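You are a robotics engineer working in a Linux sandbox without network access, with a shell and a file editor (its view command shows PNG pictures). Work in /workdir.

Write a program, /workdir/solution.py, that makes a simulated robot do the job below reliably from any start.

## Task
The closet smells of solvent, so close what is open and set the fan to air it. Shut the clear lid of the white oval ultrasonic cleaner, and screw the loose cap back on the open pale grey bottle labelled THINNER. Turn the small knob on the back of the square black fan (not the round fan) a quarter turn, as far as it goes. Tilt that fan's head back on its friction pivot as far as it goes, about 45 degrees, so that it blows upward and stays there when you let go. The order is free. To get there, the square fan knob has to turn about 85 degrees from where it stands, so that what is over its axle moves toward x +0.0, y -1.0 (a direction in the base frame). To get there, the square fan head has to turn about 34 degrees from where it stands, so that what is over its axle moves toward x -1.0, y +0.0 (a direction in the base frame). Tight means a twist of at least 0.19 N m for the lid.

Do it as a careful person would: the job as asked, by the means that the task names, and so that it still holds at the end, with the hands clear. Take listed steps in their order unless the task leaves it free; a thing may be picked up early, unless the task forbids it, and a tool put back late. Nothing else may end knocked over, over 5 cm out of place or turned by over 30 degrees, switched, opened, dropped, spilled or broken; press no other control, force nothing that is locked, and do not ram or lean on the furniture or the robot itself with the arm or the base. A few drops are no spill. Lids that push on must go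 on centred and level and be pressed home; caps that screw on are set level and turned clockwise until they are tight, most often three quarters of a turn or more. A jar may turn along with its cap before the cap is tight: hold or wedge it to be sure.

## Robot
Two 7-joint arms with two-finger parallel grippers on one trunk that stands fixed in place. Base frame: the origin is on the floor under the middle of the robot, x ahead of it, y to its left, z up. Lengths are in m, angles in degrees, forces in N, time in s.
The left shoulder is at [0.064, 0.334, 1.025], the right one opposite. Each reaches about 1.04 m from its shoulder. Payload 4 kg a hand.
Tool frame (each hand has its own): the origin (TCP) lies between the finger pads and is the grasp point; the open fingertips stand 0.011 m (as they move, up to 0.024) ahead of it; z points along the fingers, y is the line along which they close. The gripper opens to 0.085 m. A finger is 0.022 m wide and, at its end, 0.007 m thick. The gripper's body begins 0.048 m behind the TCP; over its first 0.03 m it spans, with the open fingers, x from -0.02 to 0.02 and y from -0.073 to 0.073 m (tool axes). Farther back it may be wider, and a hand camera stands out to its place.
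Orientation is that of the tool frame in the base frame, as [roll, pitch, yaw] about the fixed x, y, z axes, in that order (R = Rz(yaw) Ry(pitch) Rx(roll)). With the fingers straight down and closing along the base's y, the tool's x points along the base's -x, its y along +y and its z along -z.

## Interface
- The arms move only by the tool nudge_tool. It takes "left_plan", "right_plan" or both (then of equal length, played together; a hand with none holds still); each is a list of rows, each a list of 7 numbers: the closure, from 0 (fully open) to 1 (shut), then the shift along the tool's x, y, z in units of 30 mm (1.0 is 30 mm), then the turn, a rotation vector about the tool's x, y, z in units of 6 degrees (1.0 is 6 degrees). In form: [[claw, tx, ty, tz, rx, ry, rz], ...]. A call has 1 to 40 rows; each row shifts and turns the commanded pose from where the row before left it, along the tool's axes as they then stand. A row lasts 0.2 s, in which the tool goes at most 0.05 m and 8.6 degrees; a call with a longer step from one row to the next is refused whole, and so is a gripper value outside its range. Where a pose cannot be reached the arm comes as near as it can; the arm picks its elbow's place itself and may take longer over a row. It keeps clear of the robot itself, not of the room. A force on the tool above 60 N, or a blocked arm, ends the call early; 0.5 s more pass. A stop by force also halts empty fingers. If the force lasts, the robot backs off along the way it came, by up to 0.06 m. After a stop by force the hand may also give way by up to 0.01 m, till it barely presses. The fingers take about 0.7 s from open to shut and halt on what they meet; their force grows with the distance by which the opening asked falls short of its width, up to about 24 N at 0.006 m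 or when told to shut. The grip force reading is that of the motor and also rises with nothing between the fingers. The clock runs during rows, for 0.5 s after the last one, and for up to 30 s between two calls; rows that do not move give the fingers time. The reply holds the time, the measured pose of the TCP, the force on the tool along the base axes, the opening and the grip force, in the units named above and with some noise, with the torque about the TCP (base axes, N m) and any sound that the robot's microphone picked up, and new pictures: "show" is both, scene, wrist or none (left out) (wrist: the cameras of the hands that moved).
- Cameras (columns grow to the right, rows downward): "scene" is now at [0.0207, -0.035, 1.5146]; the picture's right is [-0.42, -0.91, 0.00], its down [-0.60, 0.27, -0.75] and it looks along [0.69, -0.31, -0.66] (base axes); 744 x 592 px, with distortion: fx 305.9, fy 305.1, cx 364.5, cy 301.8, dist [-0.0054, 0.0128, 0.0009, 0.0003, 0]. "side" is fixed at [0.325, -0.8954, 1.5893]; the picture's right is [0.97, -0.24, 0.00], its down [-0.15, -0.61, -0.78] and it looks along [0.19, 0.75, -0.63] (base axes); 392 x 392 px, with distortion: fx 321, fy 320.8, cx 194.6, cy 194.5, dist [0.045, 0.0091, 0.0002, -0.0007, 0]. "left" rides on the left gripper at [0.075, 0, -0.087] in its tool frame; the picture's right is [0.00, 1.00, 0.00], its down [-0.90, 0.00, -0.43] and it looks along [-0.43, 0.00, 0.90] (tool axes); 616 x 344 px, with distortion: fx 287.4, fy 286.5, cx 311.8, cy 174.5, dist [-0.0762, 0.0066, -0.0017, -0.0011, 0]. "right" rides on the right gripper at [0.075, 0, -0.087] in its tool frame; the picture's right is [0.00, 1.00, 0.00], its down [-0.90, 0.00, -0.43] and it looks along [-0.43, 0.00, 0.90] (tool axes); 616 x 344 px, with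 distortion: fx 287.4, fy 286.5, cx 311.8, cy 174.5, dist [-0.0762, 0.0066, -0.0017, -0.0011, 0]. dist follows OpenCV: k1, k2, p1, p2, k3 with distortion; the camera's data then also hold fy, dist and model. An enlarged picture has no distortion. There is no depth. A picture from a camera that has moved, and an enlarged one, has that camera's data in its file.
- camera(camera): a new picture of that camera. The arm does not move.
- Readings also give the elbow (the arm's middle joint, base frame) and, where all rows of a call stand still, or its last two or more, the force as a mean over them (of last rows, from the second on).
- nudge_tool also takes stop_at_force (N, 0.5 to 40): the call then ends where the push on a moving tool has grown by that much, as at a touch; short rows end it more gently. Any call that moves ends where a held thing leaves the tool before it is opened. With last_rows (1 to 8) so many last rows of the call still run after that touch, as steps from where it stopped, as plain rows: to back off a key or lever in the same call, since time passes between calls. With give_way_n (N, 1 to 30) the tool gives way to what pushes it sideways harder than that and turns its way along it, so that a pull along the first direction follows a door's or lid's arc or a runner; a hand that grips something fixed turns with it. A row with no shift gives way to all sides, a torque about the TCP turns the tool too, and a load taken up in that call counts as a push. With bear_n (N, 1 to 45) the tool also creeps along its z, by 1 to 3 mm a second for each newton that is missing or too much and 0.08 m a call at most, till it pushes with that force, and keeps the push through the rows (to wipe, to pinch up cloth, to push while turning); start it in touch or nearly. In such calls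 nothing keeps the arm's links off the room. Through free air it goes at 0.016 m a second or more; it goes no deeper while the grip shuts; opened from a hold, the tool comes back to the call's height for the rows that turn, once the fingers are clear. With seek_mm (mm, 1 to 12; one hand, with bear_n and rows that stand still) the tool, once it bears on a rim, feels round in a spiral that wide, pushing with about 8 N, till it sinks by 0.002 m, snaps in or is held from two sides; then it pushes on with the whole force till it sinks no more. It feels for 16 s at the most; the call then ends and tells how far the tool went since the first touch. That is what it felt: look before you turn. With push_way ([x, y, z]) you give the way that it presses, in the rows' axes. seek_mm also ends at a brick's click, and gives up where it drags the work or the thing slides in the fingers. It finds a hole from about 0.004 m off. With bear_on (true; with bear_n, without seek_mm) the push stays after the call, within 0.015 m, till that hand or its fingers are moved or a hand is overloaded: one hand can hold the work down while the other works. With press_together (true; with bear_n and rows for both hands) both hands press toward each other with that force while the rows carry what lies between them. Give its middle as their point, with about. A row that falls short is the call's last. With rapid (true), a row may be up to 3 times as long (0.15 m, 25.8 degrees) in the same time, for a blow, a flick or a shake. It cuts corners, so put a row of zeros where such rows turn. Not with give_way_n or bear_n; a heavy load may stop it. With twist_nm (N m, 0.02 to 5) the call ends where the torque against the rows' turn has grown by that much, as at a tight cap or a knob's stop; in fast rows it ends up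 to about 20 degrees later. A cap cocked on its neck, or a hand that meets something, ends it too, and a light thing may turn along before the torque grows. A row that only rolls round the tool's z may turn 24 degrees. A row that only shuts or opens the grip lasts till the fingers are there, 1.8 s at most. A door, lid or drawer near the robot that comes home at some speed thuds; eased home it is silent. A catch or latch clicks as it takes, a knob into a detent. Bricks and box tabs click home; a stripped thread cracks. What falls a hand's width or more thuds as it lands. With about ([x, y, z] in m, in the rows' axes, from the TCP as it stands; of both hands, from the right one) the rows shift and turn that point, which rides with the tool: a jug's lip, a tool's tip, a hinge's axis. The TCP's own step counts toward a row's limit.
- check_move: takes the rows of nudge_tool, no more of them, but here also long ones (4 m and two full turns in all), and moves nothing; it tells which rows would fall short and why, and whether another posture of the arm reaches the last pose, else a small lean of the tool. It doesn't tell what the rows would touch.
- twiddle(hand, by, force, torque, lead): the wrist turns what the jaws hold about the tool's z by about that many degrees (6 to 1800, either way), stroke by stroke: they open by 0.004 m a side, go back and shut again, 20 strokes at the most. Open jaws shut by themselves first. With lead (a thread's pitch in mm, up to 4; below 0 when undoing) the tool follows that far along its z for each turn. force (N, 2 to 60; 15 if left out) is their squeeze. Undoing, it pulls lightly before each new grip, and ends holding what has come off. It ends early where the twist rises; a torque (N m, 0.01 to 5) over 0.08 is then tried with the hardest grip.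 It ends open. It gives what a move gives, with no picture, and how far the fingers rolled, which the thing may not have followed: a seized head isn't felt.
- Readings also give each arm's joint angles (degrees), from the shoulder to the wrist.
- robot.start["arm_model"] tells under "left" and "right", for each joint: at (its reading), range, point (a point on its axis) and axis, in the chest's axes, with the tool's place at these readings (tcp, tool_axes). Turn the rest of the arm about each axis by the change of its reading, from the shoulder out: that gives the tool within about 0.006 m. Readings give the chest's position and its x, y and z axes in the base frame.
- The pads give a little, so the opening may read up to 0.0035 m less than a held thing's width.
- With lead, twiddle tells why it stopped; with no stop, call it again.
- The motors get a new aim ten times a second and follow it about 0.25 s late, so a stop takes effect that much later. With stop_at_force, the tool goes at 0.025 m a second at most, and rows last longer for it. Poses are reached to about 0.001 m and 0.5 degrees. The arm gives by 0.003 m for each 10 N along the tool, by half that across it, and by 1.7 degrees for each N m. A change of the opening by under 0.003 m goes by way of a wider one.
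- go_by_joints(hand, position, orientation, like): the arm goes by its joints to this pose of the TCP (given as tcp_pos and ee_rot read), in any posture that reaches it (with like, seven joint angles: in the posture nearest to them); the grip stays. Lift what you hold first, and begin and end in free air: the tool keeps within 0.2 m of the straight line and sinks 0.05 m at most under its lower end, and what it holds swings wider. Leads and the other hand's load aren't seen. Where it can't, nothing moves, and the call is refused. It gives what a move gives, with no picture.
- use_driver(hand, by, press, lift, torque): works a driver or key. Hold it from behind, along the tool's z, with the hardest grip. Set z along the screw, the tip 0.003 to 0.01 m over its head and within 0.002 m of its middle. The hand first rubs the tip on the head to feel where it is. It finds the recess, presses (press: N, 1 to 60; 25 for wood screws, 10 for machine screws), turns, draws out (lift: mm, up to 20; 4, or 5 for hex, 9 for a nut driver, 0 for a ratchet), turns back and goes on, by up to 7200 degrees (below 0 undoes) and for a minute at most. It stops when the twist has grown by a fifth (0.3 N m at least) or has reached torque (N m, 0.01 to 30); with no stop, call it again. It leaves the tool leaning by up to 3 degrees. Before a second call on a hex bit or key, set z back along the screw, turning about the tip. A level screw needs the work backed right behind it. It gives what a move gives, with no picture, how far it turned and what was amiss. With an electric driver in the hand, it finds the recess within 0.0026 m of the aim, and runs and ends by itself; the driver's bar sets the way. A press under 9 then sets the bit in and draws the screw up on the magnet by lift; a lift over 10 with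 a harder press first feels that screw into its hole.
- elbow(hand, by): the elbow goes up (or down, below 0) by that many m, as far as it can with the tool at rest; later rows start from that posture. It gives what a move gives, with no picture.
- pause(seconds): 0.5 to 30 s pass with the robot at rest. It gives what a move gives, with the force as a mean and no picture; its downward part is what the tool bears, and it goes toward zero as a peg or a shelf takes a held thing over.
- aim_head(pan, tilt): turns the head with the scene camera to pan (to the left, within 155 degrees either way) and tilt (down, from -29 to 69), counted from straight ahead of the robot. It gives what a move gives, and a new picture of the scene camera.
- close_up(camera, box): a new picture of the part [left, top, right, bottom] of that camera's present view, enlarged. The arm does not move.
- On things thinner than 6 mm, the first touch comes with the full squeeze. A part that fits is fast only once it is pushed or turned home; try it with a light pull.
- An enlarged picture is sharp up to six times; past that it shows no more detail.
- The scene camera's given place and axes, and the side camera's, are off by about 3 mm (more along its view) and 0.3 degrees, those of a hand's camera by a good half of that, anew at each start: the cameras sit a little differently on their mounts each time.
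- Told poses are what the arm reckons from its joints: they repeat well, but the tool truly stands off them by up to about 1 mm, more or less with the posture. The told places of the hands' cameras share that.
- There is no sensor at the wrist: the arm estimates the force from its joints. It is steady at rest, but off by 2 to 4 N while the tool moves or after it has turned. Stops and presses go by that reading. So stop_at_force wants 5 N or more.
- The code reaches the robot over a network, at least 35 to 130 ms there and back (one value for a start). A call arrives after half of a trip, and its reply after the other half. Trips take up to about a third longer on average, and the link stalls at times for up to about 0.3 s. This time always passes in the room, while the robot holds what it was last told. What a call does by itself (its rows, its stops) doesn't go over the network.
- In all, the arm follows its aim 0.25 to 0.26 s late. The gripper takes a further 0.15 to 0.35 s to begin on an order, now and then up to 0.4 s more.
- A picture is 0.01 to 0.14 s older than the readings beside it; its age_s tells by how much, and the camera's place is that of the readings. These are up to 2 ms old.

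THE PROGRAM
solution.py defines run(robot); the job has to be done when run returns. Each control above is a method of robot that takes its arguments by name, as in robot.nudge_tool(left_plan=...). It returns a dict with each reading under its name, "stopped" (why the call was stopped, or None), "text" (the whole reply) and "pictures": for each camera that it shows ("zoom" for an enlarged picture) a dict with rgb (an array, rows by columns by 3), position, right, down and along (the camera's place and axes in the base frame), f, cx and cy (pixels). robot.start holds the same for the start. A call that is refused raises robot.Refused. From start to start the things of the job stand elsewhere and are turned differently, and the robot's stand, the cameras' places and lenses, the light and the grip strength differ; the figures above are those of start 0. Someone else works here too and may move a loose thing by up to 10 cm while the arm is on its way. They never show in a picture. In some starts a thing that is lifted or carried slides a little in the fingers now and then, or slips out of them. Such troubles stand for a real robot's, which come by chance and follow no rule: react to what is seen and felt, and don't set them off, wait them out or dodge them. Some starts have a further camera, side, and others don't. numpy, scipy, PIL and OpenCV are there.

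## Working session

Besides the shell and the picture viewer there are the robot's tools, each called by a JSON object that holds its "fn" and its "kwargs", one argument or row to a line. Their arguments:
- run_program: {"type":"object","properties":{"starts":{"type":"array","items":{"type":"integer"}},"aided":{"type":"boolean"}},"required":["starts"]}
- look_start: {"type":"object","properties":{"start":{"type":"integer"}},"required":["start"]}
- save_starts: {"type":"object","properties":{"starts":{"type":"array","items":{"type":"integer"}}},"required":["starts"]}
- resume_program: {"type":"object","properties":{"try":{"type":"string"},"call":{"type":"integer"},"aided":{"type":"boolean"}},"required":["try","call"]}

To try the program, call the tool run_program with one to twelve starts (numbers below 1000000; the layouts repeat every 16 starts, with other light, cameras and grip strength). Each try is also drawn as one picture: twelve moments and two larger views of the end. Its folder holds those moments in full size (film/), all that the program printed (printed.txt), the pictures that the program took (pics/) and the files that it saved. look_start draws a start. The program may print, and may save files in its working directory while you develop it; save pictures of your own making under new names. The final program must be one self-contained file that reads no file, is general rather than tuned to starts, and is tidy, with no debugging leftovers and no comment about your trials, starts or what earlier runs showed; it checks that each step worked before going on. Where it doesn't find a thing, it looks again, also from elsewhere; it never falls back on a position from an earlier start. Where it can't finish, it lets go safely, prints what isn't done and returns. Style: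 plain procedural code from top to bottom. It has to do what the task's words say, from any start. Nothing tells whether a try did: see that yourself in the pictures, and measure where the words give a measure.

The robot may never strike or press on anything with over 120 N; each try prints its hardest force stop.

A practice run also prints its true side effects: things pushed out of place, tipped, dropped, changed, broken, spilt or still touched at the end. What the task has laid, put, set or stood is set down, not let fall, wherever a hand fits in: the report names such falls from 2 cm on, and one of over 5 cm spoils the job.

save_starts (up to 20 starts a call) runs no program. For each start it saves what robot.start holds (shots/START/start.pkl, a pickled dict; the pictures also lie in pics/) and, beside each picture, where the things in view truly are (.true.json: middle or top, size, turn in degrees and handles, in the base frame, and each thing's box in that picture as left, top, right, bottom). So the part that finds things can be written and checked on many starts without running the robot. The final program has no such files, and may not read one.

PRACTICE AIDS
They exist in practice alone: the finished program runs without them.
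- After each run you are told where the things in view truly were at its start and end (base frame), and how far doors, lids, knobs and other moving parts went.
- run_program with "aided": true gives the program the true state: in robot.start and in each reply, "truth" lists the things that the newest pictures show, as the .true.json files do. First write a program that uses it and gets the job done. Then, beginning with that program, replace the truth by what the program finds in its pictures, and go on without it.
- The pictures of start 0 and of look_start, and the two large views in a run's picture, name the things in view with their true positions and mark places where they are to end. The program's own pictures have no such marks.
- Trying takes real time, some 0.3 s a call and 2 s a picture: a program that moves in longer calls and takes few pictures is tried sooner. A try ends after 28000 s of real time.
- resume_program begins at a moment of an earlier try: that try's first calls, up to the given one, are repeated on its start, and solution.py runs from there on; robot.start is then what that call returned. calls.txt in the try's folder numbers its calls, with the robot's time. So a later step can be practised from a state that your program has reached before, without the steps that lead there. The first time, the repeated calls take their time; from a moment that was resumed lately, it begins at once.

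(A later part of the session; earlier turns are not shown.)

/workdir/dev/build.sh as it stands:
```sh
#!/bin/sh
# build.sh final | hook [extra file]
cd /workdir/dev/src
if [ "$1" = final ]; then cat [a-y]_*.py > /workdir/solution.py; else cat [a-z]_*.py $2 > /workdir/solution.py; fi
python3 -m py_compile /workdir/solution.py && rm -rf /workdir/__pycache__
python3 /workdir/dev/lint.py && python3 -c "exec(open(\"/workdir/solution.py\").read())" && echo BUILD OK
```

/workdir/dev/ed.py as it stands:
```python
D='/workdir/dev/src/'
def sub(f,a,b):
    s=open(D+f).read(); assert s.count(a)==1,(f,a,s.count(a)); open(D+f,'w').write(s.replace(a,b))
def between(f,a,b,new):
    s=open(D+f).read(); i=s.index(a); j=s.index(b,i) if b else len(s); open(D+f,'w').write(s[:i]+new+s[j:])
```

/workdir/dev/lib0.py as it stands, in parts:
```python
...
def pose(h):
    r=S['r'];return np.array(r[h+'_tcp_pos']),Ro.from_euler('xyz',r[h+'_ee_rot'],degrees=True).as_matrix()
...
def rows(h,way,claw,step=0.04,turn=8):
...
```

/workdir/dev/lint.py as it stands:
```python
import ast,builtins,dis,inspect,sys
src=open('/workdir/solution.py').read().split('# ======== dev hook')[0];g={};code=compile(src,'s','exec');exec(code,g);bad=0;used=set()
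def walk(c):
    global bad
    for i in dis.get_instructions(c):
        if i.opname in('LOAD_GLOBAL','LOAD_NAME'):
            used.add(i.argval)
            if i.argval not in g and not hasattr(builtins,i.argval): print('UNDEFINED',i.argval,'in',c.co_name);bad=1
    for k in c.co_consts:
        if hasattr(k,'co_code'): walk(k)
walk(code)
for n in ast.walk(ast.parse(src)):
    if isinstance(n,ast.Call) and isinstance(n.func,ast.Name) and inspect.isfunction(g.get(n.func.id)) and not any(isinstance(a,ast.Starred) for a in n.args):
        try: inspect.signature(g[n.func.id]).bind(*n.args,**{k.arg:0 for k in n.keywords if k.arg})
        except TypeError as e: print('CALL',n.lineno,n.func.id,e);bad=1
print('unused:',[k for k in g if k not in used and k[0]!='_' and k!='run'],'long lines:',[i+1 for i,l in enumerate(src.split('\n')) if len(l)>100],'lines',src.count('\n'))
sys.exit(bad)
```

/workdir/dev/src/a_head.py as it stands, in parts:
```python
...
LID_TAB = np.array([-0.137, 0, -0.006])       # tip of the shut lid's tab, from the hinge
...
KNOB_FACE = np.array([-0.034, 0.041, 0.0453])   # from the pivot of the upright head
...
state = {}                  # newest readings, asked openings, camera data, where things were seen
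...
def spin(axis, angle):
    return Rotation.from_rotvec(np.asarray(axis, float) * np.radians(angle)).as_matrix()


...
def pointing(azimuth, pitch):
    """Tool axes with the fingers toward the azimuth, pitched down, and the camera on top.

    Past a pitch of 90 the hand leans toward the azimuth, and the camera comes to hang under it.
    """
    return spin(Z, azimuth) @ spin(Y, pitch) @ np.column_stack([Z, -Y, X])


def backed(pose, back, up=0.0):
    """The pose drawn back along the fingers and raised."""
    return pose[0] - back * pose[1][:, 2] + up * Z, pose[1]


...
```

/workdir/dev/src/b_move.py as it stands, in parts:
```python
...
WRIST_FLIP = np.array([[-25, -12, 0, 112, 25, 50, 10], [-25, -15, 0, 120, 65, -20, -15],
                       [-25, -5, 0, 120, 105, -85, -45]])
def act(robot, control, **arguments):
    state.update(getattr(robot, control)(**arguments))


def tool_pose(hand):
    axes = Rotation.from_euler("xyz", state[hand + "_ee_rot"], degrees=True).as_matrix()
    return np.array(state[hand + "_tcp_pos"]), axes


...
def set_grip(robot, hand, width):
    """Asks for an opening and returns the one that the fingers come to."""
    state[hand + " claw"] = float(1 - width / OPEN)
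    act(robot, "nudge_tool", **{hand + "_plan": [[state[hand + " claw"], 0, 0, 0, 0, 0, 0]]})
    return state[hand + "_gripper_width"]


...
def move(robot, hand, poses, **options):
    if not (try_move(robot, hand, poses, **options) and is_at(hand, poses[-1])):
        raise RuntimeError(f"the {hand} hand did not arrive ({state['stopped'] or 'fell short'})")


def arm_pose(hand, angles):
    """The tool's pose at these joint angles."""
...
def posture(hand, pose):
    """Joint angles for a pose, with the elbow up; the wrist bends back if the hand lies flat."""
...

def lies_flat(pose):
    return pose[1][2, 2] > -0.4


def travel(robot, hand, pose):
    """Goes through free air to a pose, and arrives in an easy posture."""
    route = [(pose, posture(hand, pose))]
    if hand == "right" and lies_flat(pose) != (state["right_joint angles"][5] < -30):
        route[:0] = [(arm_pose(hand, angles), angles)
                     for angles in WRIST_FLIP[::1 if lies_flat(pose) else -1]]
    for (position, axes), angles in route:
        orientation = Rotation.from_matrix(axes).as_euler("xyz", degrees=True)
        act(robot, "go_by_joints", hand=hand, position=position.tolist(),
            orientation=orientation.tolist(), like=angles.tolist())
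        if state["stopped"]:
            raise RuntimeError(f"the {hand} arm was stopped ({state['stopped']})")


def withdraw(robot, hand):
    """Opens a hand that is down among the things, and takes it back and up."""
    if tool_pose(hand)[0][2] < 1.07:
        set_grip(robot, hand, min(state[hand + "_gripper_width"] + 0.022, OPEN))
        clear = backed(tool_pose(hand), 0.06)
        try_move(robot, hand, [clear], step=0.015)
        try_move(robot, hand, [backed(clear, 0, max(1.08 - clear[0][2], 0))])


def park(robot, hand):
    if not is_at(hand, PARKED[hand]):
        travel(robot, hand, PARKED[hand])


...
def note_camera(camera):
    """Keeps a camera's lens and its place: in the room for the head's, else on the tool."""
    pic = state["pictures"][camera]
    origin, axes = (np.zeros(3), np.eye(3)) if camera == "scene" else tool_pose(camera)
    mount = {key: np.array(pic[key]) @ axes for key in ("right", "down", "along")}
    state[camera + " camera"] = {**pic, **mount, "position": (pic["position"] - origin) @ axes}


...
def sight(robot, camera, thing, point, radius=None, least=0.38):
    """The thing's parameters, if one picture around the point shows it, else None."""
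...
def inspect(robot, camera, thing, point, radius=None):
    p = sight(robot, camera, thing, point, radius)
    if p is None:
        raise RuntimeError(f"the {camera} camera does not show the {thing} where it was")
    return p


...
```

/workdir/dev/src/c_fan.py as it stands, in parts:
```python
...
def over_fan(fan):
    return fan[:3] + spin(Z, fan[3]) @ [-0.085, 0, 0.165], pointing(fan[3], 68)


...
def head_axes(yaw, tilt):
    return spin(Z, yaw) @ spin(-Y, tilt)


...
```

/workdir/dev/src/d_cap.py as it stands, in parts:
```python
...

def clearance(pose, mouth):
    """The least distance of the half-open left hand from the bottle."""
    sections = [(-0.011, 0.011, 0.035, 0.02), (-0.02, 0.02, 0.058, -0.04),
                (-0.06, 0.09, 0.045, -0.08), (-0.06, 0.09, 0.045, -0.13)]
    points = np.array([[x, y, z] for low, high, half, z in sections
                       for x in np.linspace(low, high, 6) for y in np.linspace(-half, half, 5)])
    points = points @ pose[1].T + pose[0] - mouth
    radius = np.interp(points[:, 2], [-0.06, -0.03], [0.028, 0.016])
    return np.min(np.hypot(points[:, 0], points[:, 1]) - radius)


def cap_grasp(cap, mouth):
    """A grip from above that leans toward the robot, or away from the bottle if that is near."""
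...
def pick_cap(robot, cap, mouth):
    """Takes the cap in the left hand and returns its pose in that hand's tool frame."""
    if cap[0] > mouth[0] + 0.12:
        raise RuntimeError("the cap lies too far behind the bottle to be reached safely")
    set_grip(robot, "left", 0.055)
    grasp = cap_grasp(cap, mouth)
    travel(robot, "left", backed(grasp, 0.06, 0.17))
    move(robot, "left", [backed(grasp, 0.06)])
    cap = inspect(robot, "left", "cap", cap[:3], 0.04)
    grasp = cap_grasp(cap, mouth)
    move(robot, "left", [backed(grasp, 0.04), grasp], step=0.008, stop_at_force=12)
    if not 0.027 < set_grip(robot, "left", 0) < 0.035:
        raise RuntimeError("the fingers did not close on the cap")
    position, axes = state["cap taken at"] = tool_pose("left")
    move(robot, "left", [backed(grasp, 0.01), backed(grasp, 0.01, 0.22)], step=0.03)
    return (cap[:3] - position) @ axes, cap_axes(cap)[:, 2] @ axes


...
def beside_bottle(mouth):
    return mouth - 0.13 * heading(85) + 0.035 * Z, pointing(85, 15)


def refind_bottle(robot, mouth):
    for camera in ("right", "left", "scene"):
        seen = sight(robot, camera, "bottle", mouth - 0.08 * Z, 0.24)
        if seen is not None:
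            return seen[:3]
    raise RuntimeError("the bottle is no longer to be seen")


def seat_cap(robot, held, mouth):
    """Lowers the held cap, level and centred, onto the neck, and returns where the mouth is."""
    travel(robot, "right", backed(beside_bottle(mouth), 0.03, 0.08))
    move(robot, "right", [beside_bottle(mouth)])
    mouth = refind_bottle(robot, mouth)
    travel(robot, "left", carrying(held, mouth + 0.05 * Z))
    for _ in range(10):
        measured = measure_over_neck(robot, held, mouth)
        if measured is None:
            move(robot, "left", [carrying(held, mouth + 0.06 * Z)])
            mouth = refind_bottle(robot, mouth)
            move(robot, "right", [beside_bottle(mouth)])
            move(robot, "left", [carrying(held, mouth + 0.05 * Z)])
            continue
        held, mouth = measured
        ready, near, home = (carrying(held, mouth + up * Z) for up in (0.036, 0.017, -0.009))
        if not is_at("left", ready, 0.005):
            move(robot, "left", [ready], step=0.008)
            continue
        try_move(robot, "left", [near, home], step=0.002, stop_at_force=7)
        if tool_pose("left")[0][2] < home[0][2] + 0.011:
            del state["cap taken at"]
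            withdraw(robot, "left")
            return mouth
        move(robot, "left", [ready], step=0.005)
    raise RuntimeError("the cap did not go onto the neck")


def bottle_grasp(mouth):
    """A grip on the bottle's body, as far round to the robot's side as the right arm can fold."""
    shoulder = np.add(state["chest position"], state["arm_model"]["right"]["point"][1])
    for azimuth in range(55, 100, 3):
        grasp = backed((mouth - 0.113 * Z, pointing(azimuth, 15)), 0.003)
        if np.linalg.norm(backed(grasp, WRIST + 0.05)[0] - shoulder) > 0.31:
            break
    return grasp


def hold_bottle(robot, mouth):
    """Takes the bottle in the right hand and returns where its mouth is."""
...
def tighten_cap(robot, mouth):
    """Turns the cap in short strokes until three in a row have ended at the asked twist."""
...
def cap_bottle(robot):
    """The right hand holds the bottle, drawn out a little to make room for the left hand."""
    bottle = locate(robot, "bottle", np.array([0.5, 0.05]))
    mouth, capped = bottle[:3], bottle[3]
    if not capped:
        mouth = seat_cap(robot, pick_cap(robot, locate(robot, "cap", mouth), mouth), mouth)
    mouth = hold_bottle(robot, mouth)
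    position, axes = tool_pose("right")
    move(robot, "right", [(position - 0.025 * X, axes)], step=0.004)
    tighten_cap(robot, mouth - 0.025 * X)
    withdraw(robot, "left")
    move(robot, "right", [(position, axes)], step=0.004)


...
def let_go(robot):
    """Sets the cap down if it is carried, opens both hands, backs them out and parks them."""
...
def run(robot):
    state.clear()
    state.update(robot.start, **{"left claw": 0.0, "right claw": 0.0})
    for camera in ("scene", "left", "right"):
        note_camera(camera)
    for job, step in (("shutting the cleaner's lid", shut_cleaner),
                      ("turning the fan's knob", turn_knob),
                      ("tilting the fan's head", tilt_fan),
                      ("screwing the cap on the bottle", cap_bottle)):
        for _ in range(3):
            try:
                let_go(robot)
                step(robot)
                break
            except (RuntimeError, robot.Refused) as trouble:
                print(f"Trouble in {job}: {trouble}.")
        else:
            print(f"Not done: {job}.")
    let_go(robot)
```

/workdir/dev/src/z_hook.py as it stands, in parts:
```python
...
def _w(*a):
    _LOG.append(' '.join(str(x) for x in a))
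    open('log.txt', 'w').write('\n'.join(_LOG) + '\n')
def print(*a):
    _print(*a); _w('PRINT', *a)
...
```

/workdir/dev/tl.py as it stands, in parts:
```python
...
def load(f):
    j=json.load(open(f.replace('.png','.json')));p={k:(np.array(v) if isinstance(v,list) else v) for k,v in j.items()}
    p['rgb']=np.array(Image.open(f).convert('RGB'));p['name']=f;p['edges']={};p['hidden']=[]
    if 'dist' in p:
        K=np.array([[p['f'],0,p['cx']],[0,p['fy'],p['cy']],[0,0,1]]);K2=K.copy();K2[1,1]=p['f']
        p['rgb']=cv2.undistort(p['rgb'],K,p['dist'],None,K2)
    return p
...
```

```bash
cd /workdir/dev; cat > x3.py <<'EOF'

import pickle
def _begin(robot):
    for c in ("scene", "left", "right"):
        if c not in robot.start["pictures"]:
            robot.start["pictures"][c] = robot.camera(camera=c)["pictures"][c]
    state.clear()
    state.update(robot.start, **{"left claw": 0.0, "right claw": 0.0})
    for camera in ("scene", "left", "right"):
        note_camera(camera)
def _go(robot, angles):
    position, axes = arm_pose("right", angles)
    try:
        act(robot, "go_by_joints", hand="right", position=position.tolist(),
            orientation=Rotation.from_matrix(axes).as_euler("xyz", degrees=True).tolist(), like=list(map(float, angles)))
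        return True
    except robot.Refused as e:
        return False
def run(robot):
    _begin(robot)
    _w("arm_model" in state)
    for k in range(3):
        if _go(robot, WRIST_FLIP[0]): break
    else:
        _go(robot, WRIST_FLIP[:2].mean(0))
        _go(robot, WRIST_FLIP[0])
    for k in range(5):
        for j in (1, 2, 1, 0):
            _go(robot, WRIST_FLIP[j])
EOF
./build.sh hook ../x3.py; cat t4.py | head -30
```

```text
unused: [] long lines: [] lines 817
BUILD OK
from tl import *
import pickle,re
def check(hand,a,b):
    P=[arm_pose(hand,a+(b-a)*t) for t in np.linspace(0,1,21)];T=np.array([p[0] for p in P]);W=np.array([p[0]-0.31*p[1][:,2] for p in P])
    d=T[-1]-T[0];s=np.clip((T-T[0])@d/(d@d+1e-9),0,1);dev=np.linalg.norm(T-T[0]-s[:,None]*d,axis=1).max()
    return 'dev %.2f sink %.3f xmax %.2f y %.2f..%.2f zmin %.2f wrist xmax %.2f'%(dev,min(T[0,2],T[-1,2])-T[:,2].min(),T[:,0].max(),T[:,1].min(),T[:,1].max(),T[:,2].min(),W[:,0].max())
if __name__=='__main__':
    state.update(pickle.load(open('/workdir/shots/21/start.pkl','rb')))
    q={h[0]:np.array(state[h+'_joint angles']) for h in ('left','right')};t0=0
    for l in open(R+'013_start21/log.txt'):
        m=re.match(r'(\d+) (\w+) (l|r) \d+ t (\S+) .* q \[(.*?)\]',l)
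        if m:
            b=np.array(m[5].split(','),float);h={'l':'left','r':'right'}[m[3]]
            if m[2]=='go_by': print(m[1],h,b.astype(int),'%.1fs %d deg'%(float(m[4])-t0,abs(b-q[m[3]]).max()),check(h,q[m[3]],b))
            q[m[3]]=b;t0=float(m[4])
    for s in range(16):
        state.update(pickle.load(open(f'/workdir/shots/{s}/start.pkl','rb')))
        for h in ('left','right'): print(s,h,state[h+'_tcp_pos'],np.int_(state[h+'_joint angles']),check(h,np.array(state[h+'_joint angles']),posture(h,PARKED[h])))
```

{"fn": "resume_program", "kwargs": {
  "try": "021_start44021",
  "call": 120
}}

```text
start 44021: the program ran to its end; ended at 436 s after 24 calls; force stops 0; side effects: none; picture: runs/022_start44021/film.png
truly, at the start (base frame, m): ultrasonic cleaner lid middle [0.868, -0.287, 0.99], turned to 94.0 degrees (shut 0.0, open 100.0); thinner bottle middle [0.544, -0.012, 0.894], turned 112.0 degrees; square fan knob middle [0.487, -0.529, 0.936], turned to 0.0 degrees (shut 0.0, open 90.0); square fan head middle [0.522, -0.57, 0.895], turned to 8.0 degrees (shut -30.0, open 45.0); tapered printer hood middle [0.706, 0.032, 1.104], turned -91.0 degrees; support raft middle [0.67, 0.075, 1.279], turned -90.0 degrees; support raft middle [0.69, -0.01, 1.294], turned -90.0 degrees; parts tray middle [0.7, 0.044, 1.277], turned -91.0 degrees; tapered printer clean button middle [0.601, 0.003, 0.849], slid to -0.0 (shut 0.0, open 0.002); tapered printer print button middle [0.602, 0.038, 0.849], slid to -0.0 (shut 0.0, open 0.002); tapered printer power button middle [0.603, 0.073, 0.849], slid to -0.0 (shut 0.0, open 0.002); lid middle [0.45, 0.06, 0.811], turned -90.0 degrees; wash jar lid middle [0.672, -0.153, 0.887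], turned -90.0 degrees; tapered printer middle [0.706, 0.032, 1.015], turned -91.0 degrees; nozzle case middle [0.5, 0.108, 0.808], turned -102.0 degrees; dust blower middle [0.534, -0.409, 0.832], turned -152.0 degrees
truly, at the end (base frame, m): ultrasonic cleaner lid middle [0.798, -0.287, 0.919], turned to -0.0 degrees (shut 0.0, open 100.0); thinner bottle middle [0.542, -0.013, 0.894], turned 107.0 degrees; square fan knob middle [0.465, -0.526, 0.908], turned to 90.0 degrees (shut 0.0, open 90.0); square fan head middle [0.519, -0.566, 0.896], turned to 44.8 degrees (shut -30.0, open 45.0); square fan rotor middle [0.517, -0.566, 0.895], turned to 2795858.3 degrees (shut 0.0, open 360.0); support raft middle [0.715, 0.402, 1.259], turned -86.0 degrees; printed turret middle [0.454, 0.243, 0.816], turned -90.0 degrees; printed collar middle [0.467, 0.27, 0.809], turned 110.0 degrees; printed collar middle [0.496, 0.257, 0.814], turned 10.0 degrees; square fan middle [0.517, -0.566, 0.853], turned 92.0 degrees; printed collar middle [0.441, 0.22, 0.808], turned 160.0 degrees; wrapped screen middle [0.595, 0.465, 0.883], turned -89.0 degrees; printed collar middle [0.46, 0.207, 0.812], turned 60.0 degrees; printed turret middle [0.489, 0.218, 0.818], turned -40.0 degrees; parts dish middle [0.478, 0.235, 0.808], turned -90.0 degrees; drying tray middle [0.725, 0.476, 1.235], turned -90.0 degrees
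truly, parts that move: ultrasonic cleaner lid turns from 0 (shut) to 100 (open) degrees: 94 at the start, -0 to 94 on the way, -0 at the end; square fan knob turns from 0 (shut) to 90 (open) degrees: 0 at the start, 0 to 90 on the way, 90 at the end; square fan head turns from -30 (shut) to 45 (open) degrees: 8 at the start, 4.7 to 45 on the way, 44.8 at the end; tapered printer clean button slides from 0 (shut) to 2 (open) mm: -0 at the start, -0 to -0 on the way, -0 at the end; tapered printer print button slides from 0 (shut) to 2 (open) mm: -0 at the start, -0 to -0 on the way, -0 at the end; tapered printer power button slides from 0 (shut) to 2 (open) mm: -0 at the start, -0 to -0 on the way, -0 at the end; ultrasonic cleaner start button slides from 0 (shut) to 2 (open) mm: -0 at the start, -0 to -0 on the way, -0 at the end; air pump power button slides from 0 (shut) to 2 (open) mm: -0 at the start, -0 to -0 on the way, -0 at the end
```

```bash
cd /workdir; sed -E 's/ F \[.* q / q /' runs/022_start44021/log.txt | cut -c1-150 | head -40
```

```text
True
1 go_by r 0 t 352.1 p [0.3631, -0.5804, 1.1351] r [148.3, -21.2, 2.1] q [-23, -12, 1, 112, 26, 50, 8]
2 go_by r 0 t 356.4 p [0.5423, -0.448, 1.3169] r [98.2, -43.0, 77.4] q [-27, -15, -1, 120, 65, -20, -15]
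3 go_by r 0 t 360.4 p [0.4027, -0.1597, 1.2268] r [128.5, -64.4, 121.1] q [-21, -5, 3, 120, 105, -84, -44]
4 go_by r 0 t 364.5 p [0.5427, -0.4482, 1.3171] r [97.9, -43.2, 78.0] q [-28, -14, -2, 120, 65, -21, -15]
5 go_by r 0 t 368.9 p [0.3632, -0.5799, 1.1349] r [148.4, -21.3, 2.3] q [-23, -12, 1, 112, 25, 49, 9]
6 go_by r 0 t 373.2 p [0.5428, -0.4479, 1.3168] r [98.0, -43.1, 77.5] q [-26, -15, -1, 120, 64, -20, -14]
7 go_by r 0 t 377.3 p [0.4027, -0.16, 1.2271] r [129.3, -64.4, 120.4] q [-22, -5, 2, 119, 105, -84, -45]
8 go_by r 0 t 381.3 p [0.5428, -0.4483, 1.3176] r [98.0, -43.1, 77.6] q [-29, -14, -3, 120, 65, -21, -15]
9 go_by r 0 t 385.7 p [0.3633, -0.5803, 1.135] r [148.6, -21.4, 2.1] q [-22, -12, 1, 112, 25, 50, 9]
10 go_by r 0 t 390.0 p [0.5428, -0.4472, 1.3178] r [98.1, -42.8, 77.5] q [-26, -15, -1, 120, 64, -20, -14]
11 go_by r 0 t 394.1 p [0.4023, -0.1601, 1.2268] r [128.6, -64.6, 121.1] q [-21, -5, 3, 120, 105, -84, -44]
12 go_by r 0 t 398.1 p [0.5419, -0.4484, 1.3177] r [98.1, -43.2, 77.6] q [-27, -15, -1, 120, 66, -21, -16]
13 go_by r 0 t 402.5 p [0.3636, -0.5807, 1.1357] r [148.4, -21.4, 2.3] q [-24, -12, 0, 112, 25, 49, 9]
14 go_by r 0 t 406.8 p [0.5429, -0.4474, 1.3176] r [98.3, -43.1, 77.4] q [-26, -15, -1, 119, 65, -20, -16]
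15 go_by r 0 t 410.9 p [0.4026, -0.1606, 1.2268] r [128.7, -64.6, 120.8] q [-21, -5, 3, 120, 105, -84, -44]
16 go_by r 0 t 414.9 p [0.543, -0.4479, 1.3174] r [98.1, -43.0, 77.7] q [-28, -14, -2, 120, 65, -21, -16]
17 go_by r 0 t 419.4 p [0.363, -0.5802, 1.1351] r [148.3, -21.5, 2.3] q [-26, -12, -1, 112, 24, 49, 10]
18 go_by r 0 t 423.8 p [0.543, -0.4475, 1.3178] r [98.3, -42.9, 77.5] q [-25, -15, 0, 119, 65, -19, -15]
19 go_by r 0 t 427.8 p [0.4025, -0.16, 1.227] r [129.0, -64.2, 120.5] q [-20, -5, 3, 120, 105, -84, -45]
20 go_by r 0 t 431.8 p [0.5424, -0.4487, 1.317] r [98.2, -43.0, 77.7] q [-27, -14, -1, 119, 66, -21, -16]
21 go_by r 0 t 436.2 p [0.3634, -0.5802, 1.1353] r [148.3, -21.1, 2.2] q [-23, -12, 1, 112, 26, 50, 9]
```

```bash
cd /workdir/dev; grep twidd ../runs/021_start66042/log.txt | tail -2 | sed -E 's/ p \[.* q / q /'; python3 - <<'EOF'
import re,glob,collections
for d in sorted(glob.glob('/workdir/runs/021_*')+glob.glob('/workdir/runs/015_*')):
    q=None;o=[]
    for l in open(d+'/log.txt'):
        m=re.match(r'(\d+) (\w+) r \d+ t (\S+) .* q \[(.*?)\]',l)
        if m:
            q=list(map(int,m[4].split(',')));o.append(q[5])
    print(d[-11:],sorted(set(v for v in o if -55<v<25)))
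EOF
cat > x4.py <<'EOF'

def _begin(robot):
    for c in ("scene", "left", "right"):
        if c not in robot.start["pictures"]:
            robot.start["pictures"][c] = robot.camera(camera=c)["pictures"][c]
    state.clear()
    state.update(robot.start, **{"left claw": 0.5, "right claw": 1.0})
def run(robot):
    _begin(robot)
    set_grip(robot, "left", 0)
    def rep(tag):
        r = robot.pause(seconds=1)
        t = {t["name"]: t for c in ("left", "right") for t in robot.camera(camera=c)["truth"]}
        _w("M", tag, r["left_ee_rot"][2], r["left_torque"][2], r["right_torque"][2], [(t[n]["yaw"]) if n in t else None for n in ("lid", "thinner bottle")])
    rep(0)
    for d in [1] * 8 + [-1] * 16:
        act(robot, "nudge_tool", left_plan=[[1, 0, 0, 0, 0, 0, d * 0.75 / 6]])
        rep(d)
EOF
./build.sh hook ../x4.py
```

```text
107 twidd l 0 t 311.9 q [15, 36, -26, 67, 15, 79, 105] fingers rolled: 2.0 strokes: 2 stopped: the twist at the wrist rose to the torque asked for
109 twidd l 0 t 324.9 q [15, 36, -25, 67, 15, 79, 104] fingers rolled: 1.0 strokes: 2 stopped: the twist at the wrist rose to the torque asked for
5_start1003 [-21, -20, -2, 1, 10, 17]
5_start2019 [-50, -20, 7, 12, 21]
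_start30004 [-50, -20, 2, 6, 14, 22]
5_start4006 [-21, -19, 2, 7, 16, 22, 23]
_start50009 [-51, -21, -19, 3, 7, 16, 23]
5_start6007 [-52, -21, -20, 6, 10, 19]
start110079 [-20, -19, 2, 5, 14, 22]
_start11008 [-48, -20, -19, 3, 7, 16, 23, 24]
_start22017 [-50, -21, -19, 3, 7, 16, 23]
_start33026 [-21, -20, 2, 6, 13, 14, 22]
_start44021 [-20, 1, 5, 14, 21, 22]
_start55032 [-21, -20, -2, 1, 9, 17]
_start66042 [-47, -21, -19, 8, 12, 21]
_start77052 [-50, -22, -20, 3, 7, 15, 23]
_start88061 [-53, -21, -20, 3, 7, 16, 23]
_start99070 [-20, 1, 5, 14, 21]
unused: [] long lines: [] lines 817
BUILD OK
```

{"fn": "resume_program", "kwargs": {
  "try": "021_start66042",
  "call": 109,
  "aided": true
}}

```text
start 66042: the program ran to its end; ended at 396 s after 103 calls; force stops 0; side effects: thinner is still touched; thinner/cap is still touched; picture: runs/023_start66042/film.png
truly, at the start (base frame, m): ultrasonic cleaner lid middle [0.918, -0.237, 0.99], turned to 94.0 degrees (shut 0.0, open 100.0); thinner bottle middle [0.562, 0.071, 0.894], turned 86.0 degrees; square fan knob middle [0.537, -0.479, 0.936], turned to 0.0 degrees (shut 0.0, open 90.0); square fan head middle [0.572, -0.52, 0.895], turned to 8.0 degrees (shut -30.0, open 45.0); support raft middle [0.74, 0.04, 1.294], turned -90.0 degrees; tapered printer hood middle [0.756, 0.082, 1.104], turned -91.0 degrees; support raft middle [0.72, 0.125, 1.279], turned -90.0 degrees; parts tray middle [0.75, 0.094, 1.277], turned -91.0 degrees; parts lifter middle [0.504, -0.326, 0.808], turned -166.0 degrees; tapered printer clean button middle [0.651, 0.053, 0.849], slid to -0.0 (shut 0.0, open 0.002); lid middle [0.5, 0.11, 0.811], turned -90.0 degrees; dust blower middle [0.585, -0.359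, 0.832], turned -152.0 degrees; plastic scraper middle [0.53, -0.159, 0.808], turned -148.0 degrees; wash jar lid middle [0.722, -0.103, 0.887], turned -90.0 degrees; tapered printer print button middle [0.652, 0.088, 0.849], slid to -0.0 (shut 0.0, open 0.002); tapered printer power button middle [0.653, 0.123, 0.849], slid to -0.0 (shut 0.0, open 0.002)
truly, at the end (base frame, m): ultrasonic cleaner lid middle [0.848, -0.237, 0.919], turned to -0.0 degrees (shut 0.0, open 100.0); thinner bottle middle [0.536, 0.072, 0.894], turned 86.0 degrees; square fan knob middle [0.512, -0.479, 0.907], turned to 89.9 degrees (shut 0.0, open 90.0); square fan head middle [0.567, -0.518, 0.896], turned to 44.9 degrees (shut -30.0, open 45.0); lid middle [0.536, 0.071, 0.981], turned 9.0 degrees; nozzle case middle [0.55, 0.158, 0.808], turned -102.0 degrees; tapered printer clean button middle [0.651, 0.053, 0.849], slid to -0.0 (shut 0.0, open 0.002); tapered printer print button middle [0.652, 0.088, 0.849], slid to -0.0 (shut 0.0, open 0.002); tapered printer power button middle [0.653, 0.123, 0.849], slid to -0.0 (shut 0.0, open 0.002); printed paddle middle [0.618, 0.187, 0.808], turned -102.0 degrees; printed collar middle [0.51, 0.257, 0.812], turned 60.0 degrees; printed turret middle [0.539, 0.268, 0.818], turned -40.0 degrees; printed collar middle [0.491, 0.27, 0.808], turned 160.0 degrees; tapered printer middle [0.756, 0.082, 1.015], turned -91.0 degrees; parts dish middle [0.528, 0.285, 0.808], turned -90.0 degrees; printed turret middle [0.504, 0.293, 0.816], turned -90.0 degrees
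truly, parts that move: ultrasonic cleaner lid turns from 0 (shut) to 100 (open) degrees: 94 at the start, -0 to 94 on the way, -0 at the end; square fan knob turns from 0 (shut) to 90 (open) degrees: 0 at the start, 0 to 90 on the way, 89.9 at the end; square fan head turns from -30 (shut) to 45 (open) degrees: 8 at the start, 1.9 to 45 on the way, 44.9 at the end; tapered printer clean button slides from 0 (shut) to 2 (open) mm: -0 at the start, -0 to -0 on the way, -0 at the end; tapered printer print button slides from 0 (shut) to 2 (open) mm: -0 at the start, -0 to -0 on the way, -0 at the end; tapered printer power button slides from 0 (shut) to 2 (open) mm: -0 at the start, -0 to -0 on the way, -0 at the end; ultrasonic cleaner start button slides from 0 (shut) to 2 (open) mm: -0 at the start, -0 to -0 on the way, -0 at the end; air pump power button slides from 0 (shut) to 2 (open) mm: -0 at the start, -0 to -0 on the way, -0 at the end
```

```bash
cd /workdir; grep -E "^M |heard" runs/023_start66042/log.txt | cut -c1-150
```

```text
M 0 -143.8 0.08 -0.76 [1.0, 86.0]
M 1 -144.1 0.17 -0.83 [1.0, 86.0]
M 1 -144.6 0.41 -1.01 [1.0, 85.0]
M 1 -145.3 0.44 -1.09 [0.0, 85.0]
M 1 -146.1 0.47 -1.19 [-1.0, 85.0]
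M 1 -146.9 0.6 -1.3 [-1.0, 85.0]
M 1 -147.5 0.6 -1.27 [-1.0, 85.0]
M 1 -148.2 0.59 -1.23 [-1.0, 85.0]
M 1 -148.9 0.62 -1.25 [-1.0, 85.0]
M -1 -148.6 0.49 -1.14 [-1.0, 85.0]
M -1 -148.1 0.24 -0.89 [0.0, 86.0]
M -1 -147.7 0.08 -0.73 [0.0, 86.0]
M -1 -147.1 -0.16 -0.51 [1.0, 86.0]
M -1 -146.7 -0.22 -0.47 [1.0, 86.0]
M -1 -145.8 -0.17 -0.44 [2.0, 86.0]
M -1 -145.1 -0.18 -0.41 [3.0, 86.0]
M -1 -144.5 -0.21 -0.38 [3.0, 86.0]
M -1 -143.8 -0.21 -0.43 [4.0, 86.0]
M -1 -142.9 -0.21 -0.38 [5.0, 86.0]
M -1 -142.2 -0.2 -0.39 [5.0, 86.0]
M -1 -141.5 -0.2 -0.46 [6.0, 86.0]
M -1 -140.6 -0.17 -0.44 [7.0, 86.0]
M -1 -139.9 -0.17 -0.46 [8.0, 86.0]
M -1 -139.1 -0.14 -0.42 [8.0, 86.0]
M -1 -138.4 -0.15 -0.42 [9.0, 86.0]
```

```bash
cd /workdir/dev; cat > e1.py <<'EOF'
from ed import *
between('b_move.py','def travel(','def withdraw(','''def swing_arm(robot, hand, pose, angles, halvings=2):
    """Goes by the joints; a way that is refused is tried again in two halves."""
    orientation = Rotation.from_matrix(pose[1]).as_euler("xyz", degrees=True)
    try:
        act(robot, "go_by_joints", hand=hand, position=pose[0].tolist(),
            orientation=orientation.tolist(), like=angles.tolist())
    except robot.Refused:
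        if not halvings:
            raise
        halfway = (angles + state[hand + "_joint angles"]) / 2
        swing_arm(robot, hand, arm_pose(hand, halfway), halfway, halvings - 1)
        swing_arm(robot, hand, pose, angles, halvings - 1)
    if state["stopped"]:
        raise RuntimeError(f"the {hand} arm did not arrive ({state['stopped']})")


def travel(robot, hand, pose):
    """Goes through free air to a pose, and arrives in an easy posture."""
    if hand == "right" and lies_flat(pose) != (state["right_joint angles"][5] < -14):
        for angles in WRIST_FLIP[::1 if lies_flat(pose) else -1]:
            swing_arm(robot, hand, arm_pose(hand, angles), angles)
    swing_arm(robot, hand, pose, posture(hand, pose))


''')
sub('d_cap.py','''                      ("screwing the cap on the bottle", cap_bottle)):
        for _ in range(3):''','''                      ("screwing the cap on the bottle", cap_bottle),
                      ("taking the hands away", let_go)):
        for _ in range(4):''')
sub('d_cap.py','''            print(f"Not done: {job}.")
    let_go(robot)
''','''            print(f"Not done: {job}.")
''')
EOF
python3 e1.py
cat > x5.py <<'EOF'

def _check(robot, hand, poses):
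    position, axes = tool_pose(hand); rows = []
    for goal, ga in poses:
        turn = Rotation.from_matrix(axes.T @ ga).as_rotvec(degrees=True)
        rows.append([0.3, *map(float, (goal - position) @ axes / 0.03), *map(float, turn / 6)])
        position, axes = goal, ga
    try:
        return robot.check_move(**{hand + "_plan": rows})["text"].replace("\n", " | ")
    except robot.Refused as e:
        return "REFUSED " + str(e)
def run(robot):
    state.clear()
    state.update(robot.start, **{"left claw": 0.0, "right claw": 0.0})
    let_go(robot)
    H, F, M, C = np.array([[0.866, -0.237, 0.921], [0.52, -0.52, 0.895], [0.53, 0.06, 0.988], [0.45, 0.11, 0.811]])
    def cleaner(d, yaw):
        axes = pointing(yaw, 45) @ spin(Z, -90)
        tab = lambda a, o: (H + d + spin(Z, yaw) @ spin(Y, a) @ LID_TAB + axes @ [0, -o, 0.007], axes)
        return [(H + d + spin(Z, yaw) @ [-0.17, 0.03, 0.2], axes), tab(94, .019), tab(72, .026), tab(45, -.015), tab(12, -.024)]
    def knob(d, yaw):
        head = head_axes(yaw, 8); face = F + d + head @ KNOB_FACE
        k = lambda s, b=0: backed((face, head @ spin(X, s) @ pointing(0, 84)), 0.013 + b)
        return [over_fan(np.r_[F + d, yaw]), k(-20, .07), k(-58, .04)] + [k(s) for s in range(-58, 43, 10)] + [k(42, .05), over_fan(np.r_[F + d, yaw])]
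    def tilt(d, yaw):
        h = lambda a: (F + d + head_axes(yaw, a) @ [0, -0.003, 0.062], head_axes(yaw, a) @ pointing(-90, 108))
        return [backed(h(8), .1)] + [h(a) for a in (8, 16, 24, 30, 36, 40, 44, 47)] + [backed(h(47), .04), backed(h(25), .1)]
    def pick(d, yaw):
        g = cap_grasp(C + d, M + d)
        return [backed(g, .06, .17), backed(g, .06), g, backed(g, .01, .22), (M + d + [0, 0, .065], g[1]), (M + d, g[1])]
    def hold(d, yaw):
        g = bottle_grasp(M + d)
        return [backed(beside_bottle(M + d), .03, .08), beside_bottle(M + d), backed(g, .085, .08), backed(g, .05), g, (g[0] - .025 * X, g[1]), g, backed(g, .06), backed(g, .06, .19)]
    def tight(d, yaw):
        m = M + d - .025 * X
        return [(m + .1 * Z, pointing(180, 90)), (m + .01 * Z, pointing(218, 90)), (m + .01 * Z, pointing(168, 90)), (m + .092 * Z, pointing(218, 90))]
    for hand, f, yaws in (("right", cleaner, (-15, 0, 15)), ("right", knob, (-15, 0, 15)), ("right", tilt, (-15, 0, 15)), ("left", pick, (0,)), ("left", tight, (0,)), ("right", hold, (0,))):
        travel(robot, hand, f(0 * X, 0)[0])
        for yaw in yaws:
            for dx in (-0.1, -0.05, 0, 0.05, 0.1):
                for dy in (-0.12, -0.05, 0, 0.07):
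                    _w("CHK", f.__name__, yaw, dx, dy, _check(robot, hand, f(np.array([dx, dy, 0]), yaw)))
        park(robot, hand)
EOF
./build.sh hook ../x5.py
```

```text
unused: [] long lines: [] lines 827
BUILD OK
```

{"fn": "run_program", "kwargs": {
  "starts": [0],
  "aided": true
}}

```text
start 0: the program ran to its end; ended at 99 s after 262 calls; force stops 0; side effects: none; picture: runs/024_start0/film.png
truly, at the start (base frame, m): ultrasonic cleaner lid middle [0.868, -0.237, 0.99], turned to 94.0 degrees (shut 0.0, open 100.0); thinner bottle middle [0.546, 0.059, 0.894], turned -95.0 degrees; square fan knob middle [0.487, -0.479, 0.936], turned to 0.0 degrees (shut 0.0, open 90.0); square fan head middle [0.522, -0.52, 0.895], turned to 8.0 degrees (shut -30.0, open 45.0); support raft middle [0.69, 0.04, 1.294], turned -90.0 degrees; tapered printer hood middle [0.706, 0.082, 1.104], turned -91.0 degrees; support raft middle [0.67, 0.125, 1.279], turned -90.0 degrees; parts tray middle [0.7, 0.094, 1.277], turned -91.0 degrees; wash jar lid middle [0.672, -0.103, 0.887], turned -90.0 degrees; tapered printer clean button middle [0.601, 0.053, 0.849], slid to -0.0 (shut 0.0, open 0.002); plastic scraper middle [0.48, -0.159, 0.808], turned -148.0 degrees; drill bit card middle [0.805, -0.09, 1.304], turned -90.0 degrees; lid middle [0.45, 0.11, 0.811], turned -90.0 degrees; tapered printer power button middle [0.603, 0.123, 0.849], slid to -0.0 (shut 0.0, open 0.002); tapered printer middle [0.706, 0.082, 1.015], turned -91.0 degrees; wash jar middle [0.672, -0.103, 0.846], turned -90.0 degrees
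truly, at the end (base frame, m): ultrasonic cleaner lid middle [0.868, -0.237, 0.99], turned to 94.0 degrees (shut 0.0, open 100.0); thinner bottle middle [0.546, 0.059, 0.894], turned -95.0 degrees; square fan knob middle [0.487, -0.479, 0.936], turned to 0.0 degrees (shut 0.0, open 90.0); square fan head middle [0.522, -0.52, 0.895], turned to 8.0 degrees (shut -30.0, open 45.0); printed turret middle [0.454, 0.293, 0.816], turned -90.0 degrees; printed collar middle [0.467, 0.32, 0.809], turned 110.0 degrees; printed collar middle [0.441, 0.27, 0.808], turned 160.0 degrees; printed collar middle [0.46, 0.257, 0.812], turned 60.0 degrees; printed collar middle [0.496, 0.307, 0.814], turned 10.0 degrees; printed turret middle [0.489, 0.268, 0.818], turned -40.0 degrees; parts dish middle [0.478, 0.285, 0.808], turned -90.0 degrees; support raft middle [0.67, 0.125, 1.279], turned -90.0 degrees; support raft middle [0.715, 0.452, 1.259], turned -86.0 degrees; wash basket middle [0.69, -0.79, 1.093], turned -100.0 degrees; square fan middle [0.52, -0.52, 0.853], turned 90.0 degrees; wrapped screen middle [0.595, 0.515, 0.883], turned -89.0 degrees
truly, parts that move: ultrasonic cleaner lid turns from 0 (shut) to 100 (open) degrees: 94 at the start, 94 to 94 on the way, 94 at the end; square fan knob turns from 0 (shut) to 90 (open) degrees: 0 at the start, 0 to 0 on the way, 0 at the end; square fan head turns from -30 (shut) to 45 (open) degrees: 8 at the start, 8 to 8 on the way, 8 at the end; tapered printer clean button slides from 0 (shut) to 2 (open) mm: -0 at the start, -0 to -0 on the way, -0 at the end; tapered printer power button slides from 0 (shut) to 2 (open) mm: -0 at the start, -0 to -0 on the way, -0 at the end; ultrasonic cleaner start button slides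 from 0 (shut) to 2 (open) mm: -0 at the start, -0 to -0 on the way, -0 at the end; air pump power button slides from 0 (shut) to 2 (open) mm: -0 at the start, -0 to -0 on the way, -0 at the end; carton flap turns from 0 (shut) to 120 (open) degrees: 0 at the start, 0 to 0 on the way, 0 at the end
```

```bash
cd /workdir; grep CHK runs/024_start0/log.txt | cut -d' ' -f6- | sed -E 's/[0-9.]+/N/g' | cut -c1-90 | sort | uniq -c | sort -rn | head
```

```text
    229 every row is in reach
      4 right hand would fall short: row N (row N: joint N at its end (N is at the shoulder); shor
      2 right hand would fall short: row N, N, N (row N: joint N at its end (N is at the shoulder)
      1 right hand would fall short: row N, N, N, N, N, N, N, N, N (row N: joint N at its end (N i
      1 right hand would fall short: row N, N, N, N, N, N, N, N (row N: joint N at its end (N is a
      1 right hand would fall short: row N, N (row N: joint N at its end (N is at the shoulder); s
      1 left hand would fall short: row N, N, N (row N: joint N at its end (N is at the shoulder);
      1 left hand would fall short: row N (row N: joint N at its end (N is at the shoulder); short
```

```bash
cd /workdir; grep CHK runs/024_start0/log.txt | grep -v "every row" | sed -E 's/ \(1 is at the shoulder\)//; s/hand would fall short//' | cut -c1-230
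```

```text
CHK cleaner -15 0.1 0 right : row 2 (row 2: joint 4 at its end; short by 0.012 m and 0.0 degrees; another posture of the arm reaches the last pose)
CHK cleaner -15 0.1 0.07 right : row 2 (row 2: joint 4 at its end; short by 0.048 m and 0.0 degrees; another posture of the arm reaches the last pose)
CHK knob 15 -0.1 -0.12 right : row 3, 4, 5 (row 3: joint 4 at its end; short by 0.016 m and 12.0 degrees; another posture of the arm reaches the last pose)
CHK knob 15 -0.1 -0.05 right : row 3, 4, 5, 11, 12, 13, 14, 15, 16 (row 3: joint 4 at its end; short by 0.017 m and 12.0 degrees; another posture of the arm reaches the last pose)
CHK knob 15 -0.1 0 right : row 3, 4, 5, 12, 13, 14, 15, 16 (row 3: joint 4 at its end; short by 0.01 m and 7.0 degrees; another posture of the arm reaches the last pose)
CHK knob 15 0.1 -0.12 right : row 15 (row 15: joint 6 at its end; short by 0.048 m and 0.0 degrees; another posture of the arm reaches the last pose)
CHK tilt -15 -0.1 0.07 right : row 8, 9, 10 (row 8: joint 4 at its end; short by 0.004 m and 4.0 degrees; another posture of the arm reaches the last pose)
CHK tilt -15 -0.05 0.07 right : row 10 (row 10: joint 4 at its end; short by 0.01 m and 1.0 degrees; another posture of the arm reaches the last pose)
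CHK tilt 15 0.1 -0.12 right : row 1, 2 (row 1: joint 6 at its end; short by 0.032 m and 3.0 degrees; another posture of the arm reaches the last pose)
CHK pick 0 -0.1 0.07 left : row 3 (row 3: joint 4 at its end; short by 0.01 m and 0.0 degrees; another posture of the arm reaches the last pose)
CHK tight 0 0.1 -0.12 left : row 1, 2, 4 (row 1: joint 6 at its end; short by 0.038 m and 0.0 degrees; no clear posture reaches the last pose from here; it does with the tool turned by [-24.0, -19.0, 0.0] degrees about the base ax
```

```bash
cd /workdir/dev; cat > e1.py <<'EOF'
from ed import *
sub('b_move.py','''def lies_flat(pose):''','''def shoulder(hand):
    return np.add(state["chest position"], state["arm_model"][hand]["point"][1])


def lies_flat(pose):''')
sub('d_cap.py','''    shoulder = np.add(state["chest position"], state["arm_model"]["right"]["point"][1])
''','')
sub('d_cap.py','[0] - shoulder) > 0.31','[0] - shoulder("right")) > 0.31')
between('d_cap.py','def refind_bottle(','def seat_cap(','')
sub('d_cap.py','''def clearance(''','''def refind_bottle(robot, hand, mouth):
    """Where the bottle's mouth is now, as this hand's camera sees it, or else the head's."""
    for camera in (hand, "scene"):
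        seen = sight(robot, camera, "bottle", mouth - 0.08 * Z, 0.24)
        if seen is not None:
            return seen[:3]
    raise RuntimeError("the bottle is no longer to be seen")


def clearance(''')
s=open(D+'d_cap.py').read().replace('refind_bottle(robot, mouth)','refind_bottle(robot, "right", mouth)');open(D+'d_cap.py','w').write(s)
sub('d_cap.py','''    move(robot, "right", [backed(bottle_grasp(refind_bottle(robot, "right", mouth)), 0.085, 0.08)])
''','''    mouth = refind_bottle(robot, "right", mouth)
    move(robot, "right", [backed(bottle_grasp(mouth), 0.085, 0.08)])
''')
sub('d_cap.py','''    grasp = cap_grasp(cap, mouth)
    travel(robot, "left", backed(grasp, 0.06, 0.17))
    move(robot, "left", [backed(grasp, 0.06)])
''','''    travel(robot, "left", backed(cap_grasp(cap, mouth), 0.06, 0.17))
    cap, mouth = inspect(robot, "left", "cap", cap[:3], 0.12), refind_bottle(robot, "left", mouth)
    grasp = cap_grasp(cap, mouth)
    move(robot, "left", [backed(grasp, 0.06, 0.17)])
    move(robot, "left", [backed(grasp, 0.06)], stop_at_force=15)
''')
sub('d_cap.py','''    move(robot, "right", [(position - 0.025 * X, axes)], step=0.004)
    tighten_cap(robot, mouth - 0.025 * X)
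''','''    drawn = -X * max(0.025, np.linalg.norm((mouth - shoulder("left"))[:2]) - 0.6)
    move(robot, "right", [(position + drawn, axes)], step=0.004)
    tighten_cap(robot, mouth + drawn)
''')
EOF
python3 e1.py
python3 - <<'EOF'
import pickle
S={0:('bottle',(0.46,0.03)),1:('cap',(0.45,0.02)),12:('bottle',(0.555,0.115)),13:('cap',(0.535,0.11)),6:('bottle',(0.445,0.165)),9:('cap',(0.435,0.2))}
K={round(pickle.load(open(f'/workdir/shots/{s}/start.pkl','rb'))['left_tcp_pos'][1],2):v for s,v in S.items()}
print(K)
open('/workdir/dev/x6.py','w').write('''
_SC = %r
_run0 = run
shut_cleaner = turn_knob = tilt_fan = lambda robot: None
def run(robot):
    global locate
    state.clear()
    state.update(robot.start, **{"left claw": 0.0, "right claw": 0.0})
    for camera in ("scene", "left", "right"):
        note_camera(camera)
    what, to = _SC[min(_SC, key=lambda k: abs(k - state["left_tcp_pos"][1]))]
    let_go(robot)
    stale = {"bottle": locate(robot, "bottle", np.array([0.5, 0.05]))}
    mouth = stale["bottle"][:3]
    stale["cap"] = locate(robot, "cap", mouth)
    if what == "cap":
        held = pick_cap(robot, stale["cap"], mouth)
        g = cap_grasp(np.r_[to, 0.8115], mouth)
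        move(robot, "left", [backed(g, 0, 0.22), backed(g, 0, 0.02)])
        move(robot, "left", [g], step=0.005)
        del state["cap taken at"]
    else:
        m = hold_bottle(robot, mouth)
        p = tool_pose("right")
        g = bottle_grasp(np.r_[to, m[2]])
        move(robot, "right", [backed(p, 0, 0.04), backed(g, 0, 0.04), g], step=0.006)
    let_go(robot)
    _w("=========== REARRANGED", what, to)
    real = locate
    locate = lambda robot, thing, at: stale.pop(thing) if thing in stale else real(robot, thing, at)
    robot.start.update(robot.pause(seconds=0.5))
    _run0(robot)
'''%K)
EOF
./build.sh hook ../x6.py
```

```text
{-0.04: ('bottle', (0.46, 0.03)), 0.02: ('cap', (0.45, 0.02)), -0.05: ('bottle', (0.555, 0.115)), 0.01: ('cap', (0.435, 0.2)), -0.01: ('bottle', (0.445, 0.165))}
unused: [] long lines: [] lines 835
BUILD OK
```

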